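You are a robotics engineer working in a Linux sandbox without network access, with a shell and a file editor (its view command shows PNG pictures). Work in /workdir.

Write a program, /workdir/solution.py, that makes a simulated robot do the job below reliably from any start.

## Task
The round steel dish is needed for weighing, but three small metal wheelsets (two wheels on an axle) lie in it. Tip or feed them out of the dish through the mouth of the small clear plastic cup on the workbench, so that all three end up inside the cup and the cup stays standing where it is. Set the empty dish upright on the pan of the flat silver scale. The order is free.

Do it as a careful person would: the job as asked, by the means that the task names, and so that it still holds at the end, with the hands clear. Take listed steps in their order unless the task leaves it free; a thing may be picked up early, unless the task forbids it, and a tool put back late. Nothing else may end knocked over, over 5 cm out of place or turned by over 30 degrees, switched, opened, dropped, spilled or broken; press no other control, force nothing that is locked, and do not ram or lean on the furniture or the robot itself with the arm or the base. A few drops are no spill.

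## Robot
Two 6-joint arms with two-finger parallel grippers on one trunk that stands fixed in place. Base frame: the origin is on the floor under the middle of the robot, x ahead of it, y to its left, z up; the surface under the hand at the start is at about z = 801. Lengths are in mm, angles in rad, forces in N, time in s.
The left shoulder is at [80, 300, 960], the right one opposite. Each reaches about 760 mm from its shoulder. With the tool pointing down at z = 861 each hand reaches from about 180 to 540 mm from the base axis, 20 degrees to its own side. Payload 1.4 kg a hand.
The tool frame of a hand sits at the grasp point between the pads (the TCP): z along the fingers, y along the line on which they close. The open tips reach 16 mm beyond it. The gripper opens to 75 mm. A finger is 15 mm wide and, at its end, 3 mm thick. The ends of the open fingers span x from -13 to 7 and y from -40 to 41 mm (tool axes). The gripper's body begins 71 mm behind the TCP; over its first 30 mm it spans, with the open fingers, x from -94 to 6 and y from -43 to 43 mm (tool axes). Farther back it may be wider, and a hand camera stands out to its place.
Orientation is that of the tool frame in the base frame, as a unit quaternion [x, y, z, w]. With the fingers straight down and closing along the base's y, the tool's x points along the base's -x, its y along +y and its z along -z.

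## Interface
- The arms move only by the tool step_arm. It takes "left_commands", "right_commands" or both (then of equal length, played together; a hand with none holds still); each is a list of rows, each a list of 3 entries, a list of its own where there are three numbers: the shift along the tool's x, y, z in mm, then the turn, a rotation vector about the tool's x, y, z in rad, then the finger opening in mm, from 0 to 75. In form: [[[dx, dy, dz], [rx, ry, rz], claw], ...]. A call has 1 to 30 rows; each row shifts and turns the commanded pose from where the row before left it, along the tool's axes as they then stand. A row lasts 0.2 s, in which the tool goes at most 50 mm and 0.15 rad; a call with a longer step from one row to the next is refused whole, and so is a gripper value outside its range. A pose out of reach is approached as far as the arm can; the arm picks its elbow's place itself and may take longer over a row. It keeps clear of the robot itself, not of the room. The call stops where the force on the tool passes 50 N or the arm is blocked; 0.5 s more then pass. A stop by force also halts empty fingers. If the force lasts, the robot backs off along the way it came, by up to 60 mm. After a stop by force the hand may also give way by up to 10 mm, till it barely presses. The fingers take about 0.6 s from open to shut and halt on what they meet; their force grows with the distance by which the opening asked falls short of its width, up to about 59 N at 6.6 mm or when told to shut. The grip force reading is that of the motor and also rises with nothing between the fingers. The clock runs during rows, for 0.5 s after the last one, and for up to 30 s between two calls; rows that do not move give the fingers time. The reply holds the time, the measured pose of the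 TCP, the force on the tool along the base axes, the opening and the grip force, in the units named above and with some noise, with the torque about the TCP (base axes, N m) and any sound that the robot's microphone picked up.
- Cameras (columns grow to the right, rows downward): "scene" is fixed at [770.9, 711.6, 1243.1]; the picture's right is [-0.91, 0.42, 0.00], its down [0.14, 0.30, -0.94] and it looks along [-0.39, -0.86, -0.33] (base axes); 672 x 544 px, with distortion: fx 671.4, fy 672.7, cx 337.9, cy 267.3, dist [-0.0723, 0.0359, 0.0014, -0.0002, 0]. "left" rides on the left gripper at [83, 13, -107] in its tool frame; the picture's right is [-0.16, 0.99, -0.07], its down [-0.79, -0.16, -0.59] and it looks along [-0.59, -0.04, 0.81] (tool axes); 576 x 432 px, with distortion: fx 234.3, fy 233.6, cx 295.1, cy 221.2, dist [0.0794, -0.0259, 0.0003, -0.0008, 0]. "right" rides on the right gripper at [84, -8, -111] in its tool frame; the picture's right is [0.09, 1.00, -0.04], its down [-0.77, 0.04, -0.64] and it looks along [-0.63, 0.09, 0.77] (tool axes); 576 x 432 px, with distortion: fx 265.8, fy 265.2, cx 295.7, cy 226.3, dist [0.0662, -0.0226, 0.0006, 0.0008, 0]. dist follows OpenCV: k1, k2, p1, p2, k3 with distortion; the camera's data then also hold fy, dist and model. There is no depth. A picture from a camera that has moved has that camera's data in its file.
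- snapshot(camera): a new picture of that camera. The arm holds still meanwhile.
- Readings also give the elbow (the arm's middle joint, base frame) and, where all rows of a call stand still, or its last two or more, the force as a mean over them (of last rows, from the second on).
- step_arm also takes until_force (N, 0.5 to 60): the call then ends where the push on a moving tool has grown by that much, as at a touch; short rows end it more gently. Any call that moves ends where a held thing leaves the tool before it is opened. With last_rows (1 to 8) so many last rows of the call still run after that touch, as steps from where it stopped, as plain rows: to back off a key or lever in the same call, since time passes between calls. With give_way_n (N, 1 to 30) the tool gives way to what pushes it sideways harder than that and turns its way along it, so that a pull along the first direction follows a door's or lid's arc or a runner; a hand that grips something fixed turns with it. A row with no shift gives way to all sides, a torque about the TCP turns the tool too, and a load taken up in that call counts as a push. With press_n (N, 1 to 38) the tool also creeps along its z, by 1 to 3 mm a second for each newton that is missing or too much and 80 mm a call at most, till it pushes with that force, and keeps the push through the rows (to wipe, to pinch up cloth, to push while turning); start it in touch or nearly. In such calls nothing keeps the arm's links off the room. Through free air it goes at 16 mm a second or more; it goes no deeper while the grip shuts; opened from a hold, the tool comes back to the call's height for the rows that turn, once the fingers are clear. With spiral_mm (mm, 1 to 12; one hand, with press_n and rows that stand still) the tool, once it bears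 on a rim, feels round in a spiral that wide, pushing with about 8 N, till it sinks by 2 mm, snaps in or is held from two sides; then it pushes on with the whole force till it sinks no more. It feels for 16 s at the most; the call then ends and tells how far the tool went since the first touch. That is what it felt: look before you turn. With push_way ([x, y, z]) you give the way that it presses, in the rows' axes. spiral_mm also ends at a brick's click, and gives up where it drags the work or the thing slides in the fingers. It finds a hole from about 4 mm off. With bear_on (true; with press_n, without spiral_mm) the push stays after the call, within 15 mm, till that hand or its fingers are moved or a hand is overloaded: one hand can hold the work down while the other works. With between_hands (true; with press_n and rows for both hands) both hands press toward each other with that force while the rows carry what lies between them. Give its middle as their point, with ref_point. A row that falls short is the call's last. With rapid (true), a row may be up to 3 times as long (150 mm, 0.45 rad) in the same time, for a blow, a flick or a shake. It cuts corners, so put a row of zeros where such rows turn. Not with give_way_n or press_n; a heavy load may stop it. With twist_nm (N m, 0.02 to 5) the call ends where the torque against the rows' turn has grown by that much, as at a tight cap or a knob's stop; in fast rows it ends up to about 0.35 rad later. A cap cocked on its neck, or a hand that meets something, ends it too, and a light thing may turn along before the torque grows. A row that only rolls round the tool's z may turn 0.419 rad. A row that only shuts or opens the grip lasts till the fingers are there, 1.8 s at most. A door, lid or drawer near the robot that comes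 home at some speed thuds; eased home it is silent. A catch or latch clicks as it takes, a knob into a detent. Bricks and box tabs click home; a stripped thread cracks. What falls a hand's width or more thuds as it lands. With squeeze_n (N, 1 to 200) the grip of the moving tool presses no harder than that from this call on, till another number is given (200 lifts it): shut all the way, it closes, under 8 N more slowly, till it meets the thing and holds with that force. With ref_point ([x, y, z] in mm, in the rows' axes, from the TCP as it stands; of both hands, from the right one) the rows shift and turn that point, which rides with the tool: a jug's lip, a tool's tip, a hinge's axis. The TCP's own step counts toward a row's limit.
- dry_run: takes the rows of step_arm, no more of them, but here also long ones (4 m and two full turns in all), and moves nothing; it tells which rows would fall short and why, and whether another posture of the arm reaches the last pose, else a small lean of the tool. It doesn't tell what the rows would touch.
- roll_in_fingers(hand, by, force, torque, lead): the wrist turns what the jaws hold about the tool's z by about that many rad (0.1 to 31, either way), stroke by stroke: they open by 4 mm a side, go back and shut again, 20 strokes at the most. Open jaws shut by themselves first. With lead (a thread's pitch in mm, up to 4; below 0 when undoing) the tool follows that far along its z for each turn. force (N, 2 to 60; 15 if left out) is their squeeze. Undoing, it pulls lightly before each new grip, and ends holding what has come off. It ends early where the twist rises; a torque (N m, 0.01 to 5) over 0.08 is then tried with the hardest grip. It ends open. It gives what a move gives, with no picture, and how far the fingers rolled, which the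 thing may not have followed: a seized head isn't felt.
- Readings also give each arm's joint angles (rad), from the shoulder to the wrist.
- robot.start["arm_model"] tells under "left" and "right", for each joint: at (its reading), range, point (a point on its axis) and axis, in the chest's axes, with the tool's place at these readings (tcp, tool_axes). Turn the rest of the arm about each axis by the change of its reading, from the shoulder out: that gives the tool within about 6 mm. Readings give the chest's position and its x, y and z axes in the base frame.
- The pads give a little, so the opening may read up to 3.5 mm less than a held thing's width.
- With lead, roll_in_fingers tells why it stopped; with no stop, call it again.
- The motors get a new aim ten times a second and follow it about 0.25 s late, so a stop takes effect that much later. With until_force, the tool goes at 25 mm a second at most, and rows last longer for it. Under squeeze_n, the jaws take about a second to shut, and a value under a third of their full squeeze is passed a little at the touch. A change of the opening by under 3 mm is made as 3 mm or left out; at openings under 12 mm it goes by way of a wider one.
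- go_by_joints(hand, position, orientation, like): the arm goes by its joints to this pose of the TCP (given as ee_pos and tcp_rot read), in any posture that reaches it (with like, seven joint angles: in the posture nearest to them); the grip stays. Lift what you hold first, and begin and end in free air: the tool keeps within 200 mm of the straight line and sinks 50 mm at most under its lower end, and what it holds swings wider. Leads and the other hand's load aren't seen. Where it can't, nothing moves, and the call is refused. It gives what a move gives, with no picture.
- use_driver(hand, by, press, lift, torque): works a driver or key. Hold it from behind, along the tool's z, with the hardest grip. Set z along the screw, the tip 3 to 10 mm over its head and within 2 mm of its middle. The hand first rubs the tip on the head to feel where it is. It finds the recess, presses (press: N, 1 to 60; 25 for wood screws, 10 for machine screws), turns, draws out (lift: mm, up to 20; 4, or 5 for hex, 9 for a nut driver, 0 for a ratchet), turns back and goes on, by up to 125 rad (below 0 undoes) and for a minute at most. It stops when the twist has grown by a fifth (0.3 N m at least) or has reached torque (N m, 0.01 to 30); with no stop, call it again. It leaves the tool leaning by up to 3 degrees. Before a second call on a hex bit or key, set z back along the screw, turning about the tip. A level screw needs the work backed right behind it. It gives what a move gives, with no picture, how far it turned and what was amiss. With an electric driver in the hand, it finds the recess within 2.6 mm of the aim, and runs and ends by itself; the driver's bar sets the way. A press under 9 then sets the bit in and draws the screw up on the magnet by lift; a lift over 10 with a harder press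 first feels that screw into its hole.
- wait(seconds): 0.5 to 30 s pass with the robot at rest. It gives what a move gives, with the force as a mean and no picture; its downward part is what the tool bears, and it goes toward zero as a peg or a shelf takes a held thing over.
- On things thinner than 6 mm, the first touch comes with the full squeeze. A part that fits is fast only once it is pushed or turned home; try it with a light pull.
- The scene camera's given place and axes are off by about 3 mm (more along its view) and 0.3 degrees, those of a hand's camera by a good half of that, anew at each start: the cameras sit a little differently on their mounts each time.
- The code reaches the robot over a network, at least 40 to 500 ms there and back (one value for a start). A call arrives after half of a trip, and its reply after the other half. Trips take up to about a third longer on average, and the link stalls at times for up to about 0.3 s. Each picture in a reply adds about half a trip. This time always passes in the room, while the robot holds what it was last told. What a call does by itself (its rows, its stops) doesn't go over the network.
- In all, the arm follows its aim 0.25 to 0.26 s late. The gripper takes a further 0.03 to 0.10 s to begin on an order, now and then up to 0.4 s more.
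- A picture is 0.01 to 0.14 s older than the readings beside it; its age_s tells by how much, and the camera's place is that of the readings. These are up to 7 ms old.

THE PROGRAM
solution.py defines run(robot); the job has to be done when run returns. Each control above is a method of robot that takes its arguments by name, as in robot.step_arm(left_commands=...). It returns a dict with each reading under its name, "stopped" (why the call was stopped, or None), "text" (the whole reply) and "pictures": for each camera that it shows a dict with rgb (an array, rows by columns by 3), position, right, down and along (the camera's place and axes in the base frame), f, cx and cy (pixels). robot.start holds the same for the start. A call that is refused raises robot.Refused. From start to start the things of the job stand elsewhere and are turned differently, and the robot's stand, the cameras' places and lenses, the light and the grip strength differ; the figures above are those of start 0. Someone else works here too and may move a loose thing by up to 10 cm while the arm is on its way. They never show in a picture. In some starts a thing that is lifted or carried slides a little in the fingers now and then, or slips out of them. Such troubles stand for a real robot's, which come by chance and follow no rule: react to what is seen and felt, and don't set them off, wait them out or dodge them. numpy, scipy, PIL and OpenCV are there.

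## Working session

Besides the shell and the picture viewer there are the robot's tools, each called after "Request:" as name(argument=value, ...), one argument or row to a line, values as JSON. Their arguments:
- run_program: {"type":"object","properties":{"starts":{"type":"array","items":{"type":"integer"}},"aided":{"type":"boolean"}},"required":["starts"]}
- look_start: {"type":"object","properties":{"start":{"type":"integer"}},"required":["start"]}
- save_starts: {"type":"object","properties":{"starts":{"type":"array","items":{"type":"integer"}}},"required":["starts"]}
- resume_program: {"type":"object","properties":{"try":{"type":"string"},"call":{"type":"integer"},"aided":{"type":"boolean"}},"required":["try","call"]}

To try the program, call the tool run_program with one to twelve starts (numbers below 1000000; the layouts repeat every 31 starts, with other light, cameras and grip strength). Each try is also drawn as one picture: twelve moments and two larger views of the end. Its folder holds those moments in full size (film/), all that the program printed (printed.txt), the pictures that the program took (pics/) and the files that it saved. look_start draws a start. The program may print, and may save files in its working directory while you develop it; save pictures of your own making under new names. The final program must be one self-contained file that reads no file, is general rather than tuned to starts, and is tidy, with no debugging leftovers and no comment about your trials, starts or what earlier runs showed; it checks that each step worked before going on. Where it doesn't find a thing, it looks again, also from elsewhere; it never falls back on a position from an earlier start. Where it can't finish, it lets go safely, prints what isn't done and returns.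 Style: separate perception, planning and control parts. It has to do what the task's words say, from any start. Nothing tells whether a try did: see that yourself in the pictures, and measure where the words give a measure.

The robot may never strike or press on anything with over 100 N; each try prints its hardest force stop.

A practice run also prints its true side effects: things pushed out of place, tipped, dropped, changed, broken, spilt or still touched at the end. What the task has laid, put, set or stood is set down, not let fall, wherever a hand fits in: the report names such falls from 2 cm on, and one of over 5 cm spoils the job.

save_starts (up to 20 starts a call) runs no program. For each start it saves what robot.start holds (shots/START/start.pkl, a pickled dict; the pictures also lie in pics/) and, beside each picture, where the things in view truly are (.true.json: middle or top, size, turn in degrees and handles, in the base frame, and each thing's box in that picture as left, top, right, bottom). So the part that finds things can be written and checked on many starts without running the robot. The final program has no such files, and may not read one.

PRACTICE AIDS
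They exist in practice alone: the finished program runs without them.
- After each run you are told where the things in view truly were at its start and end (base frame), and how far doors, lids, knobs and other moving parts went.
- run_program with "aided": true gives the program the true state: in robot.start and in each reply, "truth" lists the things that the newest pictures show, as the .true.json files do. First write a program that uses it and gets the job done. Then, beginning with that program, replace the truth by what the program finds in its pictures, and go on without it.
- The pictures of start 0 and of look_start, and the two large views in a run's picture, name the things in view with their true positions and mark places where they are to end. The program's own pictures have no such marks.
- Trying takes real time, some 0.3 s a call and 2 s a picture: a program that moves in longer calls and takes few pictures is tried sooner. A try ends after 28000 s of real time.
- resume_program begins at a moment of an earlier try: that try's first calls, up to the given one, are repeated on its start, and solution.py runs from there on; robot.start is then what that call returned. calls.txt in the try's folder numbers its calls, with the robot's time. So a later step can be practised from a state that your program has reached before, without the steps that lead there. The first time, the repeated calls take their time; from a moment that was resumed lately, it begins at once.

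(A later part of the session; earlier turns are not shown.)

```bash
cd /workdir && wc -l src/*.py && cat src/p0.py src/p1.py
```

```text
   44 src/p0.py
  341 src/p1.py
   70 src/p2.py
  207 src/p3.py
  123 src/p4.py
  261 src/p5.py
 1046 total
from copy import copy
from dataclasses import dataclass, replace
from functools import cached_property
from itertools import product

import cv2
import numpy as np
from scipy.ndimage import gaussian_filter1d
from scipy.spatial.transform import Rotation

NOMINAL_BENCH = 801.0
UP = np.array([0.0, 0.0, 1.0])
TIP = np.array([-1.0, 0.0, 16.0])       # middle of the fingertips, tool frame


def rot(vector):
    return Rotation.from_rotvec(vector).as_matrix()


def rotvec(matrix):
    return Rotation.from_matrix(matrix).as_rotvec()


def heading(angle):
    """Level unit vector(s) at the given angle(s) from the base's x axis."""
    return np.stack([np.cos(angle), np.sin(angle), np.zeros_like(angle)], -1)


def wrap(angle, period=2 * np.pi):
    return (angle + period / 2) % period - period / 2


def apart(a, b):
    """Level distance between two points."""
    return float(np.hypot(a[0] - b[0], a[1] - b[1]))


def at_height(point, z):
    return np.array([point[0], point[1], z], float)


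class Stuck(Exception):
    """The job cannot be taken further."""


# ======================================================================
# Perception
# ======================================================================

EDGE, LIGHT_LINE, DARK_LINE = range(3)


def sample(image, uv):
    """Bilinear values of an image at pixel positions of shape (rows, columns, 2)."""
    return cv2.remap(image, uv.astype(np.float32), None, cv2.INTER_LINEAR)


def blur(image, sigma):
    return cv2.GaussianBlur(image, (0, 0), sigma)


def level_grid(centre, half, step):
    """Square grid of points round a centre; rows run along y, columns along x."""
    ticks = np.arange(-int(half / step), int(half / step) + 1) * step
    x, y = np.meshgrid(ticks, ticks)
    return np.stack([x, y, 0 * x], -1) + centre


def peaks(score, spacing, count):
    """Row and column of the highest local maxima."""
    top = (score >= cv2.dilate(score, np.ones((spacing, spacing)))) & (score > 0)
    return sorted(zip(*np.nonzero(top)), key=lambda at: -score[at])[:count]


class View:
    """One picture, its camera model and the part that the gripper leaves free."""

    def __init__(self, picture, hand=None):
        self.origin = np.array(picture["position"], float)
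        self.axes = Rotation.from_matrix([picture[k] for k in ("right", "down", "along")]).as_matrix()
        self.focal = np.array([picture["f"], picture.get("fy", picture["f"])])
        self.middle = np.array([picture["cx"], picture["cy"]])
        self.dist = picture.get("dist", np.zeros(5))
        self.colour = np.log(np.asarray(picture["rgb"], np.float32) + 20)
        self.grey = self.colour.mean(2)
        self.free = np.zeros_like(self.grey)
        self.free[3:-3, 3:-3] = 1
        self.on_hand = hand is not None
        self.pivot = self.origin
        if self.on_hand:
            self._hide_gripper(*hand)

    def _hide_gripper(self, position, axes, gap):
        self.pivot = position + axes @ TIP
        hulls = [[(x, y, z) for x in (-94, 10) for y in (-62, 62) for z in (-55, -100)]]
        for side in (1, -1):
            hulls.append([(x, side * (gap / 2 + y), z)
                          for xs, ys, z in (((-8, 7), (-2, 5), 18), ((-45, 10), (-2, 25), -55))
                          for x in xs for y in ys])
        for hull in hulls:
            self._hide(np.array(hull) @ axes.T + position)

    def _hide(self, points, lean=None):
        corners = self.project(points, lean, limit=np.inf)
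        cv2.fillConvexPoly(self.free, cv2.convexHull(corners.astype(np.int32)), 0)

    def without(self, model, pose):
        """This view with a round thing blanked out."""
        other = copy(self)
        other.free = self.free.copy()
        rings = [circle(model.RADIUS + 4, model.HEIGHT, 24, EDGE), circle(model.FOOT_RADIUS + 3, model.FOOT, 24, EDGE)]
        other._hide(pose.place(np.vstack(rings)[:, :3]), pose.lean)
        other.strokes = self.strokes * other.free[..., None]
        return other

    def shows(self, points):
        return sample(self.free, self.project(points)) > 0.5

    def project(self, points, lean=None, limit=3.0):
        """Pixels of points. `lean` is the error in the hand's attitude, about its fingertips."""
        if lean is not None:
            points = (points - self.pivot) @ rot([*lean, 0]).T + self.pivot
        local = (points - self.origin) @ self.axes.T
        depth = np.maximum(local[..., 2], 1)
        x, y = local[..., 0] / depth, local[..., 1] / depth
        k1, k2, p1, p2, k3 = self.dist
        r = np.minimum(x * x + y * y, 3.0)
        gain = np.where(r < limit, 1 + r * (k1 + r * (k2 + r * k3)), 2)
        u = x * gain + 2 * p1 * x * y + p2 * (r + 2 * x * x)
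        v = y * gain + 2 * p2 * x * y + p1 * (r + 2 * y * y)
        return np.clip(np.stack([u, v], -1) * self.focal + self.middle, -9000, 9000)

    def normals(self, points, tangents, lean=None):
        """Pixels of curve points and the curve's unit normals in the picture."""
        uv = self.project(points, lean)
        along = self.project(points + 0.5 * tangents, lean) - uv
        along /= np.linalg.norm(along, axis=-1, keepdims=True) + 1e-9
        return uv, along[..., ::-1] * [1, -1]

    @cached_property
    def strokes(self):
        """Direction of the local contrast as a doubled angle, of length 0 (flat) to 1."""
        smooth = blur(self.grey, 0.8)
        gy, gx = np.gradient(smooth)
        power = blur(gx * gx + gy * gy, 0.8)
        field = blur(np.dstack([gx * gx - gy * gy, 2 * gx * gy]), 0.8)
        return field * (self.free / (power + 2 * self.noise ** 2))[..., None]

    @cached_property
    def noise(self):
        """Brightness slope that grain alone produces."""
        slope = np.hypot(*np.gradient(blur(self.grey, 0.8)))
        lit = (self.free > 0) & (self.grey >= np.median(self.grey))
        return max(float(np.median(slope[lit])), 0.003)


@dataclass
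class Pose:
    """Where a thing stands: its foot, its size against the nominal one and its turn."""
    foot: np.ndarray
    size: float = 1.0
    yaw: float = 0.0
    lean: tuple = (0.0, 0.0)
    score: float = 0.0

    def place(self, points):
        return np.asarray(points, float) @ rot(UP * self.yaw).T * self.size + self.foot

    def local(self, points):
        return (points - self.foot) @ rot(UP * self.yaw) / self.size


def curve(points, tangents, kind, weight):
    """Rows of a model outline: point, tangent, kind of mark and weight."""
    ones = np.ones(len(points))
    return np.column_stack([points, tangents * ones[:, None], kind * ones, weight * ones])


def circle(radius, height, count, kind, weight=1.0, centre=(0, 0)):
    angles = np.arange(count) * 2 * np.pi / count
    return curve(heading(angles) * radius + [*centre, height], heading(angles + np.pi / 2), kind, weight)


class Dish:
    name, pass_mark = "dish", 0.64
    RADIUS, HEIGHT, FLOOR_RADIUS, FLOOR = 76.0, 44.0, 64.6, 14.5
    FOOT_RADIUS, FOOT = 65.0, 11.0
    turns = False

    @classmethod
    def outline(cls, eye):
        floor = circle(cls.FLOOR_RADIUS, cls.FLOOR, 72, EDGE)
        sight = eye - floor[:, :3]
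        at_rim = floor[:, :2] + sight[:, :2] * (cls.HEIGHT - cls.FLOOR) / sight[:, 2:]
        inside = np.linalg.norm(at_rim, axis=1) < cls.RADIUS - 4
        return np.vstack([circle(cls.RADIUS, cls.HEIGHT, 90, EDGE), floor[inside]])


class Cup:
    name, pass_mark = "cup", 0.48
    RADIUS, HEIGHT, FOOT_RADIUS, FOOT, TOP_RADIUS = 26.1, 51.3, 19.2, 1.0, 26.6
    RINGS = (9.7, 19.1, 27.4, 34.7)
    turns = False

    @classmethod
    def outline(cls, eye):
        flare = (cls.TOP_RADIUS - cls.FOOT_RADIUS) / cls.HEIGHT
        bearing = np.arctan2(eye[1], eye[0])
        grazing = (cls.FOOT_RADIUS + flare * eye[2]) / max(np.hypot(*eye[:2]), 1)
        foot = circle(cls.FOOT_RADIUS, 1.0, 32, EDGE, 0.5)
        parts = [circle(cls.RADIUS, cls.HEIGHT, 60, LIGHT_LINE),
                 foot[foot[:, :3] @ heading(bearing) > grazing * cls.FOOT_RADIUS]]
        parts += [circle(cls.FOOT_RADIUS + flare * h, h, 32, DARK_LINE, 0.25) for h in cls.RINGS]
        if grazing < 0.8:
            for side in (1, -1):
                out = heading(bearing + side * np.arccos(grazing))
                points = [out * (cls.FOOT_RADIUS + flare * h) + UP * h for h in cls.RINGS]
                parts.append(curve(points, out * flare + UP, EDGE, 2.0))
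        return np.vstack(parts)


class Scale:
    name, pass_mark = "scale", 0.48
    HALF, CORNER, HEIGHT, PAN = np.array([112.6, 87.2]), 21.5, 18.5, 18.5
    DISPLAY, DISPLAY_HALF = (-89.0, 0.0), np.array([12.4, 31.2])
    BUTTON, BUTTON_RADIUS = (-89.3, -57.0), 9.5
    turns = True

    @classmethod
    def outline(cls, eye):
        parts = [circle(cls.BUTTON_RADIUS, cls.HEIGHT, 16, EDGE, centre=cls.BUTTON)]
        for quarter, signs in enumerate([(1, 1), (-1, 1), (-1, -1), (1, -1)]):
            arc = circle(cls.CORNER, cls.HEIGHT, 24, EDGE, centre=(cls.HALF - cls.CORNER) * signs)
            parts.append(arc[6 * quarter + 1:6 * quarter + 6])
            out, along = heading(quarter * np.pi / 2), heading((quarter + 1) * np.pi / 2)
            for centre, half, cut, step in (((0, 0), cls.HALF, cls.CORNER, 7), (cls.DISPLAY, cls.DISPLAY_HALF, 3, 5)):
                length = abs(along[:2]) @ half - cut
                marks = np.linspace(-length, length, round(2 * length / step) + 1)
                middle = out * (abs(out[:2]) @ half) + [*centre, cls.HEIGHT]
                parts.append(curve(middle + np.outer(marks, along), along, EDGE, 1.0))
        return np.vstack(parts)


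def trace(view, outline, pose):
    return view.normals(pose.place(outline[:, :3]), outline[:, 3:6] @ rot(UP * pose.yaw).T, pose.lean)


def pattern(normals, weight):
    """Expected strokes, weighted so that a perfect match sums to 1 and plain stripes to 0."""
    x, y = normals.T
    strokes = np.column_stack([x * x - y * y, 2 * x * y])
    strokes -= weight @ strokes / (weight.sum() + 1e-9)
    return strokes * weight[:, None] / (weight @ (strokes ** 2).sum(1) + 1e-9)


def agreement(view, model, pose):
    """How well the picture's contrast follows the model's outline, from 0 to 1."""
    outline = model.outline(pose.local(view.origin))
    uv, normals = trace(view, outline, pose)
    shown = sample(view.free, uv[None])[0] * outline[:, 7]
    match = np.sum(sample(view.strokes, uv[None])[0] * pattern(normals, shown))
    return float(match * min(shown.sum() / (0.75 * outline[:, 7].sum()), 1))


def candidates(view, model, guess, reach, yaws, count):
    """Slide the outline over the bench round a guess; the places where it fits best."""
    step = 2.0
    cells = int(reach / step)
    rim = int(np.hypot(*model.outline(UP * 500)[:, :2].T).max() * guess.size / step) + 2
    pixel = np.linalg.norm(view.origin - guess.foot) / view.focal[0]
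    field = blur(view.strokes, max(1.5 / pixel, 0.6))
    layers, found = {}, []
    for yaw in yaws:
        pose = replace(guess, yaw=yaw)
        outline = model.outline(pose.local(view.origin))
        weights = pattern(trace(view, outline, pose)[1], outline[:, 7])
        score = np.zeros((2 * cells + 1,) * 2, np.float32)
        for offset, weight in zip(pose.place(outline[:, :3]) - pose.foot, weights.astype(np.float32)):
            height = round(offset[2])
            if height not in layers:
                grid = level_grid(guess.foot + UP * offset[2], (cells + rim) * step, step)
                layers[height] = cv2.split(sample(field, view.project(grid, guess.lean)))
            column, row = np.round(offset[:2] / step).astype(int) + rim
            for layer, part in zip(layers[height], weight):
                score += part * layer[row:row + 2 * cells + 1, column:column + 2 * cells + 1]
        for row, column in peaks(score, 7, count):
            foot = guess.foot + step * np.array([column - cells, row - cells, 0])
            found.append(replace(pose, foot=foot, score=score[row, column]))
    return sorted(found, key=lambda p: -p.score)[:count]


def match_marks(view, outline, pose, window):
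    """For each outline point the nearest strong mark across it: pixel, normal and weight."""
    uv, normals = trace(view, outline, pose)
    offsets = np.arange(-2 * window - 3, 2 * window + 3.1, 0.25)
    across = uv[:, None] + offsets[:, None] * normals[:, None]
    along = normals[:, None, ::-1] * [1, -1]
    profile = sum(sample(view.grey, across + shift * along) for shift in (-1.2, 0, 1.2)) / 3
    slope = 4 * np.gradient(gaussian_filter1d(profile, 3, axis=1), axis=1)
    bend = 8 * np.gradient(gaussian_filter1d(slope, 3, axis=1), axis=1)
    response = np.choose(outline[:, 6:7].astype(int), [abs(slope), -bend, bend]).clip(0)
    response *= cv2.erode(sample(view.free, across), np.ones((1, 13))) > 0.99
    crest = response >= cv2.dilate(response, np.ones((1, 3)))
    best = np.argmax(np.sqrt(response) * crest * np.exp(-0.5 * (offsets / window) ** 2), axis=1)
    rows = np.arange(len(uv))
    strength = response[rows, best] ** 2
    return across[rows, best], normals, outline[:, 7] * strength / (strength + 4 * view.noise ** 2)


def refine(view, model, start, prior, spread):
    """Fit the outline to the picture. `spread` bounds height, size and lean about the prior."""
    def pack(pose):
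        return np.array([*pose.foot, pose.size, pose.yaw, *pose.lean])

    def unpack(values):
        return Pose(values[:3], values[3], values[4], tuple(values[5:]))

    def pixels(values):
        return view.project(unpack(values).place(outline[:, :3]), values[5:])

    height, size, lean = spread
    turn = 1 if model.turns else 1e-5
    lean = lean if view.on_hand else 1e-5
    firmness = np.array([1e3, 1e3, height, size, turn, lean, lean]) ** -2.0
    nudges = np.array([0.1, 0.1, 0.1, 1e-3, 1e-3, 1e-3, 1e-3])
    values = pack(start)
    for window in (5, 4, 3, 2.5, 2, 1.5, 1.5):
        outline = model.outline(unpack(values).local(view.origin))
        marks, normals, weight = match_marks(view, outline, unpack(values), window)
        here = pixels(values)
        jacobian = np.column_stack([((pixels(values + d) - here) * normals).sum(1) for d in np.diag(nudges)]) / nudges
        miss = ((marks - here) * normals).sum(1)
        change = np.zeros(7)
        for tolerance in (window, window / 2, window / 3):
            trust = 0.5 * weight / (1 + ((miss - jacobian @ change) / tolerance) ** 2)
            change = np.linalg.solve((jacobian.T * trust) @ jacobian + np.diag(firmness),
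                                     jacobian.T @ (trust * miss) + firmness * (pack(prior) - values))
        values = values + change
    pose = unpack(values)
    return replace(pose, score=agreement(view, model, pose))


def best_fit(view, model, starts, guess, spread):
    """Refine the most promising starts and keep the best, allowing for how plausible it is."""
    def merit(pose):
        strain = ((pose.foot[2] - guess.foot[2]) / spread[0]) ** 2
        strain += np.sum(np.subtract(pose.lean, guess.lean) ** 2) / spread[2] ** 2
        return pose.score - 0.01 * strain

    fits = [refine(view, model, start, guess, spread) for start in sorted(starts, key=lambda p: -p.score)[:8]]
    return max(fits, key=merit, default=replace(guess, score=0.0))


def locate(view, model, guess, reach, height=9.0, lean=0.05):
    """Best fit within reach of a guess whose height and lean are that uncertain."""
    def steps(sigma, step):
        return np.arange(-round(1.8 * sigma / step), round(1.8 * sigma / step) + 1) * step

    leans = steps(lean, 0.08) if view.on_hand else [0]
    yaws = guess.yaw + steps(min(reach / 400, 0.3) * model.turns, 0.08)
    starts = [replace(guess, score=1.0)]
    for rise, *tilt in product(steps(height, 9), leans, leans):
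        variant = replace(guess, foot=guess.foot + UP * rise, lean=tuple(np.add(guess.lean, tilt)))
        starts += candidates(view, model, variant, reach, yaws, 2)
    return best_fit(view, model, starts, guess, (height, 1e-4, lean))


def scan(view, model, bench, height=9.0):
    """Best fit anywhere in front of the robot, on a bench of known height and size."""
    yaws = np.arange(-0.8, 0.81, 0.08) if model.turns else [0.0]
    starts = []
    for x, y, rise in product((340, 480, 620), np.arange(-420, 421, 140), (-8, 0, 8) if height > 4 else (0,)):
        tile = Pose(np.array([x, y, bench.foot[2] + rise]), bench.size)
        if view.shows(level_grid(tile.foot, 70, 70)).any():
            starts += candidates(view, model, tile, 74, yaws, 2)
    return best_fit(view, model, starts, Pose(bench.foot, bench.size), (height, 1e-4, 0.05))


def scan_all_sizes(view, model):
    """First sighting. The workplace scales as a whole, which ties a thing's size to its distance."""
    fits = [scan(view, model, Pose(np.array([480, 0, NOMINAL_BENCH * size]), size))
            for size in np.arange(0.88, 1.13, 0.03)]
    pose = max(fits, key=lambda p: p.score)
    ratio = view.origin[2] / (NOMINAL_BENCH * pose.size + view.origin[2] - pose.foot[2])
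    return replace(pose, foot=view.origin + ratio * (pose.foot - view.origin), size=ratio * pose.size)
```

```bash
cd /workdir && cat src/p2.py src/p3.py
```

```text
@dataclass
class Wheelset:
    centre: np.ndarray
    yaw: float
    score: float
    RADIUS, HALF_GAUGE = 5.6, 9.0

    def spine(self):
        """Its two wheels and its middle."""
        return self.centre + np.outer([-1, 0, 1], self.HALF_GAUGE * heading(self.yaw))

    def distance(self, other):
        return min(apart(a, b) for a, b in product(self.spine(), other.spine()))


def wheel_kernels(yaw, slant, step):
    """Filters for the left and right half of a wheel's silhouette, seen from a slant."""
    along, across = heading(yaw)[:2], heading(yaw + np.pi / 2)[:2]
    disc = 5.0 * heading(np.linspace(0, 2 * np.pi, 24))[:, :2] @ [across, slant]
    corners = np.vstack([disc + 2 * along, disc - 2 * along]) / step + 16
    shape = np.zeros((33, 33), np.float32)
    cv2.fillConvexPoly(shape, cv2.convexHull((16 * corners).astype(np.int32)), 1, shift=4)
    gy, gx = np.gradient(blur(shape, 0.8))
    length = np.hypot(gx, gy) + 1e-9
    side = level_grid(0, 16, 1)[..., :2] @ across
    return [[part / length * half / (length * half).sum() for part in (gx * gx - gy * gy, 2 * gx * gy)]
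            for half in (side > 3, side < -3)]


def find_wheelsets(view, floor, reach):
    """Wheelsets lying within reach of `floor.foot`: two wheel outlines joined by a dark axle."""
    step = 0.75
    grid = level_grid(UP * Wheelset.RADIUS, reach + 15, step)
    uv = view.project(floor.place(grid), floor.lean)
    grey = blur(sample(view.grey, uv), 0.7)
    usable = cv2.erode(sample(view.free, uv), np.ones((5, 5))) > 0.99
    inside = usable & (np.hypot(grid[..., 0], grid[..., 1]) <= reach)
    if not inside.any():
        return []
    gy, gx = np.gradient(grey, step)
    field = [part * usable / (np.hypot(gx, gy) + 0.025) ** 2 for part in (gx * gx - gy * gy, 2 * gx * gy)]
    damping = usable / (1 + np.hypot(gx, gy) / 0.05)
    xx, yy, xy = (blur(g * damping, 2.6 / step) for g in (gx * gx, gy * gy, gx * gy))
    spots = np.sqrt(((xx + yy) / 2 - 1.04 * np.hypot((xx - yy) / 2, xy)).clip(0))
    spots = (spots - np.median(spots[inside])).clip(0)
    eye = floor.local(view.origin)

    def shifted(image, yaw, along, across=0.0):
        dx, dy, _ = (along * heading(yaw) + across * heading(yaw + np.pi / 2)) / step
        return cv2.warpAffine(image, np.array([[1, 0, -dx], [0, 1, -dy]]), image.shape[::-1])

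    yaws = np.radians(np.arange(0, 180, 5))
    scores = []
    for yaw in yaws:
        halves = [sum(cv2.filter2D(f, -1, k) for f, k in zip(field, kernels)).clip(0)
                  for kernels in wheel_kernels(yaw, eye[:2] / eye[2], step)]
        wheel = np.sqrt(spots) * np.cbrt((halves[0] + 0.05) * (halves[1] + 0.05)) * inside
        one, other = (shifted(wheel, yaw, end * Wheelset.HALF_GAUGE) for end in (1, -1))
        left, middle, right = (np.mean([shifted(grey, yaw, a, b) for a in (-2.5, 0, 2.5)], 0) for b in (-3.5, 0, 3.5))
        axle = ((left + right) / 2 - middle - 0.15 * abs(left - right)).clip(0)
        scores.append(np.sqrt(one * other) * axle / (axle + 0.06))
    best, turn = np.max(scores, 0), np.argmax(scores, 0)
    found = []
    for at in peaks(best, 7, 12):
        wheelset = Wheelset(floor.place(grid[at]), yaws[turn[at]] + floor.yaw, float(best[at]))
        if all(wheelset.distance(other) > 8 for other in found):
            found.append(wheelset)
    return found


# ======================================================================
# Planning
# ======================================================================

FINGERS_DOWN = np.diag([-1.0, 1.0, -1.0])
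EYE, SIGHT = np.array([83.0, 0, -123]), np.array([-0.34, 0, 1])     # roughly, from the fingertips
WALL_SLOPE = 0.36       # the dish's wall against the upright
WHEEL_OPENING, RELEASE_OPENING, RIM_OPENING = 25.0, 16.0, 24.0


class Kinematics:
    """The six working joints of one arm; poses are those of the fingertips."""

    def __init__(self, start, side):
        model = start["arm_model"][side]
        chest, turn = np.array(start["chest position"]), np.array(start["chest axes"])
        self.used = [i for i, axis in enumerate(model["axis"]) if np.linalg.norm(axis) > 0.5]
        self.rest, self.limits, points, axes = (np.array(model[k])[self.used] for k in ("at", "range", "point", "axis"))
        self.points = points @ turn + chest
        self.axes = axes @ turn / np.linalg.norm(axes, axis=1)[:, None]
        self.tool = Rotation.from_matrix((np.array(model["tool_axes"]) @ turn).T).as_matrix()
        self.tip = np.array(model["tcp"]) @ turn + chest + self.tool @ TIP

    def bearing(self, point):
        """Direction from the shoulder to a point."""
        return np.arctan2(point[1] - self.points[0, 1], point[0] - self.points[0, 0])

    def forward(self, joints):
        """Fingertip position, tool axes and Jacobian."""
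        turn, shift, points, axes = np.eye(3), np.zeros(3), [], []
        for point, axis, step in zip(self.points, self.axes, rot(self.axes * (joints - self.rest)[:, None])):
            points.append(turn @ point + shift)
            axes.append(turn @ axis)
            turn, shift = turn @ step, shift + turn @ (point - step @ point)
        tip = turn @ self.tip + shift
        return tip, turn @ self.tool, np.hstack([np.cross(axes, tip - np.array(points)), axes]).T

    def inverse(self, tip, axes, seed=None):
        """Joint angles for a pose and how far they miss it."""
        joints = np.array([self.bearing(tip) * self.axes[0, 2], *self.rest[1:]]) if seed is None else seed
        scale = np.array([1, 1, 1, 200, 200, 200])
        for _ in range(30):
            here, turn, jacobian = self.forward(joints)
            miss = np.concatenate([tip - here, rotvec(axes @ turn.T)]) * scale
            if np.linalg.norm(miss) < 0.02:
                break
            jacobian = jacobian * scale[:, None]
            step = np.linalg.solve(jacobian.T @ jacobian + 25 * np.eye(6), jacobian.T @ miss)
            joints = np.clip(joints + step * min(1, 0.4 / abs(step).max()), *self.limits.T)
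        return joints, np.linalg.norm(miss)

    def reaches(self, tip, axes):
        joints, miss = self.inverse(tip, axes)
        margin = np.minimum(joints - self.limits[:, 0], self.limits[:, 1] - joints)
        return miss < 0.1 and bool((margin > [0.05, 0.05, 0.3, 0.05, 0.05, 0.05]).all())


def attitude(yaw, tilt, roll=0.0):
    """Tool axes with the fingers pointing down, tilted by `tilt` towards the heading `yaw`."""
    return rot(UP * yaw) @ rot([0, -tilt, 0]) @ rot(UP * roll) @ FINGERS_DOWN


def as_read(axes, pose):
    """The tool axes to ask for so that they truly stand like this towards a thing."""
    return rot([*pose.lean, 0]) @ axes


def steepest(kin, tips, least=0.0, roll=0.0):
    """The least tilted attitude with which all these fingertip positions are in reach."""
    for tilt in np.arange(least, 0.9, 0.04):
        axes = attitude(kin.bearing(tips[0]), tilt, roll)
        if all(kin.reaches(tip, axes) for tip in tips):
            return axes
    return None


def viewpoint(kin, tip, least=0.0, roll=0.0):
    """A pose with the fingertips here, or as near to here as the arm gets."""
    for back in range(0, 600, 25):
        nearer = tip - back * heading(kin.bearing(tip))
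        axes = steepest(kin, [nearer], least, roll)
        if axes is not None:
            return nearer, axes
    raise Stuck("no place to look from is in reach")


def plan_look(kin, point, height):
    """A pose with the fingertips at a height from which the camera sees a point clear of the fingers."""
    for tilt in np.arange(0, 0.9, 0.04):
        axes = attitude(kin.bearing(point), tilt)
        eye, sight = axes @ EYE, axes @ SIGHT
        tip = point - eye + sight * (height + eye[2] - point[2]) / sight[2]
        if kin.reaches(tip, axes):
            return tip, axes
    return viewpoint(kin, at_height(point, height))


def finger_points(tip, axes, opening):
    """Points on the outside of the two wedge-shaped fingers."""
    points = [(x, side * (opening / 2 + 3 + 0.29 * back), -back)
              for back in range(0, 70, 6) for side in (1, -1)
              for x in np.linspace(-6 - 0.8 * back, 6 + 0.09 * back, 4)]
    return np.array(points) @ axes.T + tip


def room_in_dish(points, dish):
    """Least distance of points from the inside of the dish's wall; below 0 when beyond it."""
    x, y, z = dish.local(points).T
    wall = Dish.FLOOR_RADIUS - 1 + (z - Dish.FLOOR) * np.tan(WALL_SLOPE)
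    return np.maximum(wall - np.hypot(x, y), z - Dish.HEIGHT).min() * dish.size


def room_beside(points, model, pose):
    """Least distance of points from the outside of a round thing."""
    x, y, z = pose.local(points).T
    radius = np.interp(z, [model.FOOT, model.HEIGHT], [model.FOOT_RADIUS, model.RADIUS]) + 1
    return np.maximum(np.hypot(x, y) - radius, z - model.HEIGHT).min() * pose.size


def plan_pinch(kin, wheelset, floor, others, dish, cup):
    """Fingertip pose for taking a wheelset by one wheel, with the jaws across its axle."""
    in_dish = floor.foot[2] > dish.foot[2] + Dish.FLOOR / 2 and apart(wheelset.centre, dish.foot) < Dish.RADIUS
    options = []
    for end, flip, skew, tilt, bank in product((1, -1), (0, np.pi), (0, 0.25, -0.25, 0.5, -0.5),
                                               np.arange(-0.1, 0.75, 0.1), (0, 0.15, -0.15, 0.3, -0.3)):
        along = heading(wheelset.yaw + flip)
        yaw = wheelset.yaw + flip + skew
        twist = abs(wrap(yaw - kin.bearing(wheelset.centre)))
        if twist > 2.0:
            continue
        axes = rot(heading(yaw) * bank) @ attitude(yaw, tilt)
        tip = at_height(wheelset.centre + along * (end * 8 * floor.size + 6 * (tilt - 0.3)), floor.foot[2])
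        tip += UP * (6 * abs(axes[2, 0]) + (WHEEL_OPENING / 2 + 3) * abs(axes[2, 1]))
        points = finger_points(tip, axes, WHEEL_OPENING)
        room = [room_in_dish(points, dish) if in_dish else room_beside(points, Dish, dish),
                room_beside(points, Cup, cup) - 3]
        room += [np.linalg.norm(points - part, axis=1).min() - 6 for other in others for part in other.spine()]
        cost = abs(tilt - 0.2) + 2.5 * abs(bank) + 2 * abs(skew) + 0.3 * twist + 0.4 * (end < 0)
        options.append((cost + 0.25 * max(2 - min(room), 0), tip, as_read(axes, floor)))
    for cost, tip, axes in sorted(options, key=lambda option: option[0])[:300]:
        if kin.reaches(tip + 45 * UP, axes):
            return tip, axes
    return None


def plan_release(kin, cup):
    """Fingertip pose just inside the cup's mouth, with room for the wheelset on the camera's side."""
    tip = cup.place(UP * (Cup.HEIGHT - 8)) + 3 * heading(kin.bearing(cup.foot))
    for tilt in np.arange(0.3, 0.8, 0.04):
        axes = as_read(attitude(kin.bearing(tip), tilt), cup)
        if kin.reaches(tip + 35 * UP, axes):
            return tip, axes
    return None


def rim_pinch(foot, size, side, flip, tilt):
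    """Fingertip pose astride the dish's wall, at the heading `side` from its middle."""
    down = -(heading(side) * np.sin(WALL_SLOPE) + UP * np.cos(WALL_SLOPE))
    across = flip * (heading(side) * np.cos(WALL_SLOPE) - UP * np.sin(WALL_SLOPE))
    rim = foot + size * (heading(side) * (Dish.RADIUS - 1) + UP * Dish.HEIGHT)
    return rim + 20 * size * down, np.column_stack([np.cross(across, down), across, down]) @ rot([0, -tilt, 0])


def route_round(start, goal, cup):
    """Places of the dish on the shorter way from start to goal that keeps clear of the cup."""
    keep = (Dish.RADIUS + Cup.RADIUS) * cup.size + 22
    first, last = (np.arctan2(*(end - cup.foot)[1::-1]) for end in (start, goal))
    leave, enter = (np.arccos(min(keep / apart(end, cup.foot), 1)) for end in (start, goal))
    routes = []
    for sense in (1, -1):
        sweep = sense * (last - first) % (2 * np.pi)
        arc = np.linspace(leave, sweep - enter, 8) if leave < sweep - enter else []
        corners = np.array([start, *(cup.foot + keep * heading(first + sense * a) for a in arc), goal])
        run = np.concatenate([[0], np.cumsum(np.linalg.norm(np.diff(corners[:, :2], axis=0), axis=1))])
        marks = np.linspace(0, run[-1], int(run[-1] / 12) + 2)
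        route = np.column_stack([np.interp(marks, run, corners[:, 0]), np.interp(marks, run, corners[:, 1]),
                                 np.linspace(start[2], goal[2], len(marks))])
        towards_robot = min(start[0], goal[0]) - route[:, 0].min()
        routes.append((run[-1] + 3 * max(towards_robot - 80, 0), route))
    return min(routes, key=lambda option: option[0])[1]


@dataclass
class RimGrip:
    """A way to hold the dish: where on the rim as seen from the shoulder, and how."""
    offset: float
    flip: int
    tilt: float

    def pose(self, kin, foot, dish):
        tip, axes = rim_pinch(foot, dish.size, kin.bearing(foot) + np.pi + self.offset, self.flip, self.tilt)
        return tip, as_read(axes, dish)


def plan_carry(kin, dish, cup, route):
    """A rim grip clear of the cup with which the arm can follow the whole route."""
    options = product((0, 0.3, -0.3, 0.6, -0.6, 0.9, -0.9), (1, -1), (0.15, 0, 0.3, -0.15, 0.45))
    farthest = max(route, key=lambda foot: apart(foot, kin.points[0]))
    for option in sorted(options, key=lambda o: abs(o[0]) + 2 * abs(o[2] - 0.15)):
        grip = RimGrip(*option)
        if room_beside(finger_points(*grip.pose(kin, dish.foot, dish), RIM_OPENING), Cup, cup) < 12:
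            continue
        if all(kin.reaches(*grip.pose(kin, foot + 50 * UP, dish)) for foot in (farthest, route[0], route[-1])):
            return grip
    return None
```

```bash
cd /workdir && cat src/p4.py src/p5.py
```

```text
# ======================================================================
# Control
# ======================================================================

SAFE_HEIGHT = 960.0     # fingertips here clear the job's things on any bench
FRICTION = np.array([0.0, 0.011, 0.009, 0.007, -1, -1])


class Arm:
    """Moves one hand by its fingertips and keeps its commanded pose and latest readings."""

    def __init__(self, robot, side):
        self.robot, self.side, self.reply = robot, side, robot.start
        self.kin = Kinematics(robot.start, side)
        self.outward = 1 if side == "left" else -1
        self.aim, self.aim_axes, self.opening = self.tip, self.axes, 75.0
        self.parked = self.loaded = False

    @property
    def axes(self):
        return Rotation.from_quat(self.reply[f"{self.side}_tcp_rot"]).as_matrix()

    @property
    def tip(self):
        return self.reply[f"{self.side}_ee_pos"] + self.axes @ TIP

    @property
    def gap(self):
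        return self.reply[f"{self.side}_finger_gap"]

    @property
    def joints(self):
        return np.array(self.reply[f"{self.side}_joint angles"])[self.kin.used]

    def view(self):
        picture = self.robot.snapshot(camera=self.side)["pictures"][self.side]
        return View(picture, (self.tip - self.axes @ TIP, self.axes, self.gap))

    def play(self, poses, opening=None, rest=0, **limits):
        """Pass through poses, one a row. False if the arm was stopped or fell short."""
        self.opening = self.opening if opening is None else opening
        rows = []
        for tip, axes in poses:
            shift = (tip - axes @ TIP - self.aim + self.aim_axes @ TIP) @ self.aim_axes
            rows.append([shift.tolist(), rotvec(self.aim_axes.T @ axes).tolist(), self.opening])
            self.aim, self.aim_axes, self.parked = tip, axes, False
        rows += [[[0, 0, 0], [0, 0, 0], self.opening]] * rest
        for first in range(0, len(rows), 30):
            self.reply = self.robot.step_arm(**{f"{self.side}_commands": rows[first:first + 30]}, **limits)
            if self.reply["stopped"] or any("out of reach" in key for key in self.reply):
                self.aim, self.aim_axes = self.tip, self.axes
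                return False
        return True

    def line(self, tip, axes=None, step=15.0, **options):
        turn = np.zeros(3) if axes is None else rotvec(self.aim_axes.T @ axes)
        rows = int(max(np.linalg.norm(tip - self.aim) / step, np.linalg.norm(turn) / 0.1)) + 1
        shares = np.arange(1, rows + 1) / rows
        return self.play([(self.aim + t * (tip - self.aim), self.aim_axes @ rot(t * turn)) for t in shares], **options)

    def travel(self, tip, axes, step=30.0, **options):
        """Go to a pose in free air with all joints turning evenly."""
        first, last = self.kin.inverse(self.aim, self.aim_axes, self.joints)[0], self.kin.inverse(tip, axes)[0]
        path = [self.kin.forward(q)[:2] for q in np.linspace(first, last, 200)]
        poses = [(self.aim, self.aim_axes)]
        for here, turn in path[:-1]:
            if np.linalg.norm(here - poses[-1][0]) > step or np.linalg.norm(rotvec(poses[-1][1].T @ turn)) > 0.1:
                poses.append((here, turn))
        return self.play(poses[1:] + path[-1:], **options)

    def nudge(self, shift, axes=None, **options):
        """A small move from where the hand is. Joints lag in their friction, so each is led by that much."""
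        here = self.kin.inverse(self.tip, self.axes, self.joints)[0]
        goal = self.kin.inverse(self.tip + shift, self.axes if axes is None else axes, here)[0]
        lead = self.kin.inverse(self.aim, self.aim_axes, here)[0] - here
        if not self.loaded:
            way = np.sign(goal - here)
            lead = np.where((abs(goal - here) > 0.002) & (way * lead < FRICTION), way * FRICTION, lead)
        return self.line(*self.kin.forward(goal + lead)[:2], **options)

    def settle(self, tip, axes=None, level=1.5, **options):
        """Close in on a position until the readings are there. False if they don't get near."""
        for attempt in range(5):
            miss = tip - self.tip
            if attempt and np.hypot(*miss[:2]) < level and abs(miss[2]) < 3:
                break
            if not self.nudge(miss, None if attempt else axes, **options) or np.linalg.norm(self.aim - self.tip) > 28:
                break
        return apart(tip, self.tip) < level + 3 and abs(tip[2] - self.tip[2]) < 7

    def touch_down(self, lowest):
        """Sink in small steps until the hand no longer follows. False if nothing was met."""
        moves = []
        while self.tip[2] > lowest and len(moves) < 30:
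            before = self.tip[2]
            if not self.nudge(-2.5 * UP):
                return True
            moves.append(before - self.tip[2])
            if len(moves) > 1 and sum(moves[-2:]) < 1.6:
                return True
        return False

    def rise(self, height):
        """Bring the fingertips up to a height, drawing them in where the reach calls for it."""
        if self.tip[2] < height - 3:
            tip = at_height(self.aim, height + 7)
            if self.kin.reaches(tip, self.aim_axes):
                self.line(tip, step=20)
            else:
                bearing = self.kin.bearing(tip)
                roll = wrap(np.arctan2(-self.aim_axes[0, 1], self.aim_axes[1, 1]) - bearing)
                self.travel(*viewpoint(self.kin, tip, roll=np.clip(roll, -1.8, 1.8)), step=20)

    def place_around_shoulder(self, radius, angle, height):
        return at_height(self.kin.points[0] + radius * heading(self.outward * angle), height)

    def park(self):
        if not self.parked:
            self.rise(min(self.tip[2] + 80, SAFE_HEIGHT))
            self.travel(*viewpoint(self.kin, self.place_around_shoulder(230, 0.5, 980)))
            self.parked = True


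class Lookout:
    """Finds the things and keeps where each hand last saw them."""

    def __init__(self, robot, arms):
        self.robot, self.arms = robot, arms
        self.bench = None       # a thing on the bench, for the bench's height and the common size
        self.latest = {}        # model -> pose, by any camera
        self.close = {}         # (arm, model) -> pose, in that arm's own readings

    def take_turn(self, arm):
        for other in self.arms:
            if other is not arm:
                other.park()

    def clear_height(self):
        return SAFE_HEIGHT if self.bench is None else self.bench.foot[2] + Cup.HEIGHT * self.bench.size + 30

    def scene(self):
        return View(self.robot.snapshot(camera="scene")["pictures"]["scene"])

    def overviews(self, first):
        """Pictures of the bench from ever more places."""
        yield self.scene()
        if not first.parked:
            first.park()
            yield self.scene()
        for arm in sorted(self.arms, key=lambda a: a is not first):
            self.take_turn(arm)
            for radius, angle, roll in ((430, -0.3, 0), (450, -0.7, 0), (470, -0.4, -1.0), (520, -0.8, 1.0), (430, 0.1, 0)):
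                tip = arm.place_around_shoulder(radius, angle, SAFE_HEIGHT + 10)
                arm.travel(*viewpoint(arm.kin, tip, roll=roll * arm.outward), rest=1)
                yield arm.view()

    def sightings(self, arm, model):
        """Places where a thing may be: where it last was, then what further pictures show."""
        if model in self.latest:
            yield self.guess(arm, model)
        for view in self.overviews(arm):
            if self.bench is None:
                pose = scan_all_sizes(view, model)
            else:
                pose = scan(view, model, self.bench, 9.0 if view.on_hand or model is Dish else 2.0)
            if pose.score > model.pass_mark:
                yield replace(pose, lean=(0.0, 0.0))

    def rough(self, arm, model):
        for pose in self.sightings(arm, model):
            return self.latest.setdefault(model, pose)
        raise Stuck(f"the {model.name} was not found")

    def guess(self, arm, model):
        own, latest = self.close.get((arm, model)), self.latest[model]
        return own if own and apart(own.foot, latest.foot) < 30 else replace(latest, lean=(0.0, 0.0))

    def find(self, arm, view, model, guess):
        """A thing's pose in a hand's picture: first close to the guess, then farther round it."""
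        pose = locate(view, model, guess, 25)
        if pose.score < model.pass_mark + 0.12:
            pose = max(pose, locate(view, model, guess, 115), key=lambda p: p.score)
        if pose.score < model.pass_mark:
            return None
        self.close[arm, model] = self.latest[model] = pose
        return pose

    def inspect(self, arm, model):
        """Bring a hand over a thing and measure it from there."""
        above = {Dish: 95, Cup: 90, Scale: 160}[model]
        for sighting in self.sightings(arm, model):
            guess = sighting
            for _ in range(3):
                self.take_turn(arm)
                arm.rise(self.clear_height())
                height = max(guess.foot[2] + above, self.clear_height())
                arm.travel(*plan_look(arm.kin, guess.place(UP * model.HEIGHT), height), rest=1)
                view = arm.view()
                pose = self.find(arm, view, model, guess)
                if pose is None:
                    break
                first, self.bench = self.bench is None, self.bench or sighting
                if apart(pose.foot, guess.foot) < 30 and not first:
                    return pose, view
                guess = pose
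        raise Stuck(f"the {model.name} was not found")


class Job:
    WHEELSETS = 3

    def __init__(self, robot):
        self.arms = [Arm(robot, "left"), Arm(robot, "right")]
        self.lookout = Lookout(robot, self.arms)
        self.fed = 0
        self.weighed = False

    def nearest_arm(self, *points):
        return min(self.arms, key=lambda arm: max(apart(point, arm.kin.points[0]) for point in points))

    def run(self):
        for arm in self.arms:
            arm.park()
        left = self.arms[0]
        self.lookout.inspect(left, Dish)
        self.lookout.rough(left, Cup)
        self.feed_wheelsets()
        self.weigh_dish()

    # ----- wheelsets -----

    def feed_wheelsets(self):
        for _ in range(6):
            arm = self.nearest_arm(self.lookout.latest[Dish].foot, self.lookout.latest[Cup].foot)
            arm.opening = 75.0
            if (arm, Cup) not in self.lookout.close:
                self.lookout.inspect(arm, Cup)
            dish, view = self.lookout.inspect(arm, Dish)
            found = wheelsets_in(view, dish)
            if not found:
                return
            if self.pick(arm, found[0], found[1:], dish) and self.release(arm):
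                self.fed += 1

    def pick(self, arm, wheelset, others, dish):
        cup = self.lookout.guess(arm, Cup)
        plan = plan_pinch(arm.kin, wheelset, floor_of(dish), others, dish, cup)
        if plan is None:
            return False
        arm.travel(plan[0] + 42 * UP, plan[1], opening=55.0, rest=1)
        view = arm.view()
        dish = self.lookout.find(arm, view, Dish, dish)
        found = sorted(wheelsets_in(view, dish) if dish else [], key=lambda w: apart(w.centre, wheelset.centre))
        if not found or apart(found[0].centre, wheelset.centre) > 12:
            return False
        plan = plan_pinch(arm.kin, found[0], floor_of(dish), found[1:], dish, cup)
        if plan is None:
            return False
        tip, axes = plan
        arm.travel(at_height(tip, arm.aim[2]), axes, opening=WHEEL_OPENING)
        arm.settle(tip + 16 * UP)
        arm.settle(tip + 6 * UP, level=2)
        arm.touch_down(tip[2] - 10)
        arm.line(arm.aim + 5 * UP, opening=0.0, rest=6, squeeze_n=20)
        if arm.gap > 1:
            arm.line(at_height(arm.aim, dish.place(UP * Cup.HEIGHT)[2] + 38), step=12)
        else:
            arm.line(arm.aim + 50 * UP)
        return arm.gap > 1

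    def release(self, arm):
        cup = self.lookout.guess(arm, Cup)
        for _ in range(5):
            plan = plan_release(arm.kin, cup)
            if plan is None:
                raise Stuck("the cup is out of reach")
            if arm.gap < 1:
                return False
            arm.travel(plan[0] + 38 * UP, plan[1], step=20, rest=1)
            seen = self.lookout.find(arm, arm.view(), Cup, cup)
            if seen and apart(seen.foot, cup.foot) < 8:
                break
            cup = seen or self.lookout.inspect(arm, Cup)[0]
        else:
            raise Stuck("the hand could not be lined up with the cup")
        tip = plan[0] + seen.foot - cup.foot
        arm.settle(tip + 16 * UP, level=1.0, step=8)
        arm.settle(tip, step=8)
        self.lookout.find(arm, arm.view(), Cup, seen)
        held = arm.gap > 1
        arm.play([], RELEASE_OPENING, rest=4)
        arm.line(arm.aim + 25 * UP, step=8)
        arm.line(arm.aim + 30 * UP)
        self.lookout.inspect(arm, Cup)
        return held

    # ----- dish -----

    def weigh_dish(self):
        look = self.lookout
        for _ in range(5):
            placer = self.nearest_arm(look.rough(self.arms[1], Scale).foot)
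            scale, view = look.inspect(placer, Scale)
            pan = pan_of(scale)
            if apart(look.latest[Dish].foot, pan) < 60:
                dish = look.find(placer, view, Dish, look.guess(placer, Dish))
                if dish and apart(dish.foot, pan) < 15:
                    self.weighed = True
                    return
            dish, cup = look.latest[Dish], look.latest[Cup]
            route = route_round(dish.foot, pan, cup)
            other = next(arm for arm in self.arms if arm is not placer)
            if plan_carry(placer.kin, dish, cup, route):
                self.carry(placer, pan, True)
            elif plan_carry(other.kin, dish, cup, route):
                self.carry(other, pan, True)
            else:
                stop = next(foot for foot in route if apart(foot, placer.kin.points[0]) < 630)
                self.carry(other, at_height(stop, dish.foot[2]), False)

    def carry(self, arm, goal, onto_scale):
        look = self.lookout
        arm.opening = 75.0
        cup, _ = look.inspect(arm, Cup)
        dish, _ = look.inspect(arm, Dish)
        route = route_round(dish.foot, goal, cup)
        grip = plan_carry(arm.kin, dish, cup, route)
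        if grip is None:
            return
        tip, axes = grip.pose(arm.kin, dish.foot, dish)
        arm.travel(tip - 30 * axes[:, 2] + 35 * UP, axes, opening=RIM_OPENING, rest=1)
        seen = look.find(arm, arm.view(), Dish, dish)
        if seen is None or apart(seen.foot, dish.foot) > 25:
            return
        dish = seen
        tip, axes = grip.pose(arm.kin, dish.foot, dish)
        arm.settle(tip - 32 * axes[:, 2], axes)
        look.find(arm, arm.view(), Dish, dish)
        arm.settle(tip - 12 * axes[:, 2])
        arm.settle(tip)
        arm.play([], 0.0, rest=6, squeeze_n=200)
        look.find(arm, arm.view(), Dish, dish)
        height = dish.foot[2] + Scale.HEIGHT + 30
        arm.line(arm.aim + (height - dish.foot[2]) * UP, step=8)
        look.find(arm, arm.view(), Dish, replace(dish, foot=dish.foot + arm.tip - tip))
        arm.play([grip.pose(arm.kin, at_height(foot, height), dish) for foot in route_round(dish.foot, goal, cup)], rest=1)
        tip, axes = grip.pose(arm.kin, goal, dish)
        view = arm.view()
        held = look.find(arm, view, Dish, replace(dish, foot=goal + arm.tip - tip))
        if onto_scale and held:
            look.find(arm, view.without(Dish, held), Scale, look.guess(arm, Scale))
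        look.scene()
        arm.settle(tip + 10 * UP)
        arm.touch_down(tip[2] - 15)
        arm.view()
        arm.line(arm.aim + 4 * UP, opening=RIM_OPENING, rest=4)
        arm.line(arm.aim - 35 * axes[:, 2] + 10 * UP, step=10)
        arm.line(arm.aim + 30 * UP)
        look.close[arm, Dish] = look.latest[Dish] = replace(dish, foot=goal)


def floor_of(dish):
    return replace(dish, foot=dish.place(UP * Dish.FLOOR))


def pan_of(scale):
    return scale.place([Scale.PAN, 0, Scale.HEIGHT])


def wheelsets_in(view, dish):
    return [w for w in find_wheelsets(view, floor_of(dish), Dish.FLOOR_RADIUS - 2) if w.score > 0.033]


def run(robot):
    job = Job(robot)
    try:
        job.run()
    except (Stuck, robot.Refused) as trouble:
        print(f"Stopped: {trouble}")
    for arm in job.arms:
        arm.park()
    print(job.fed, job.weighed)
```

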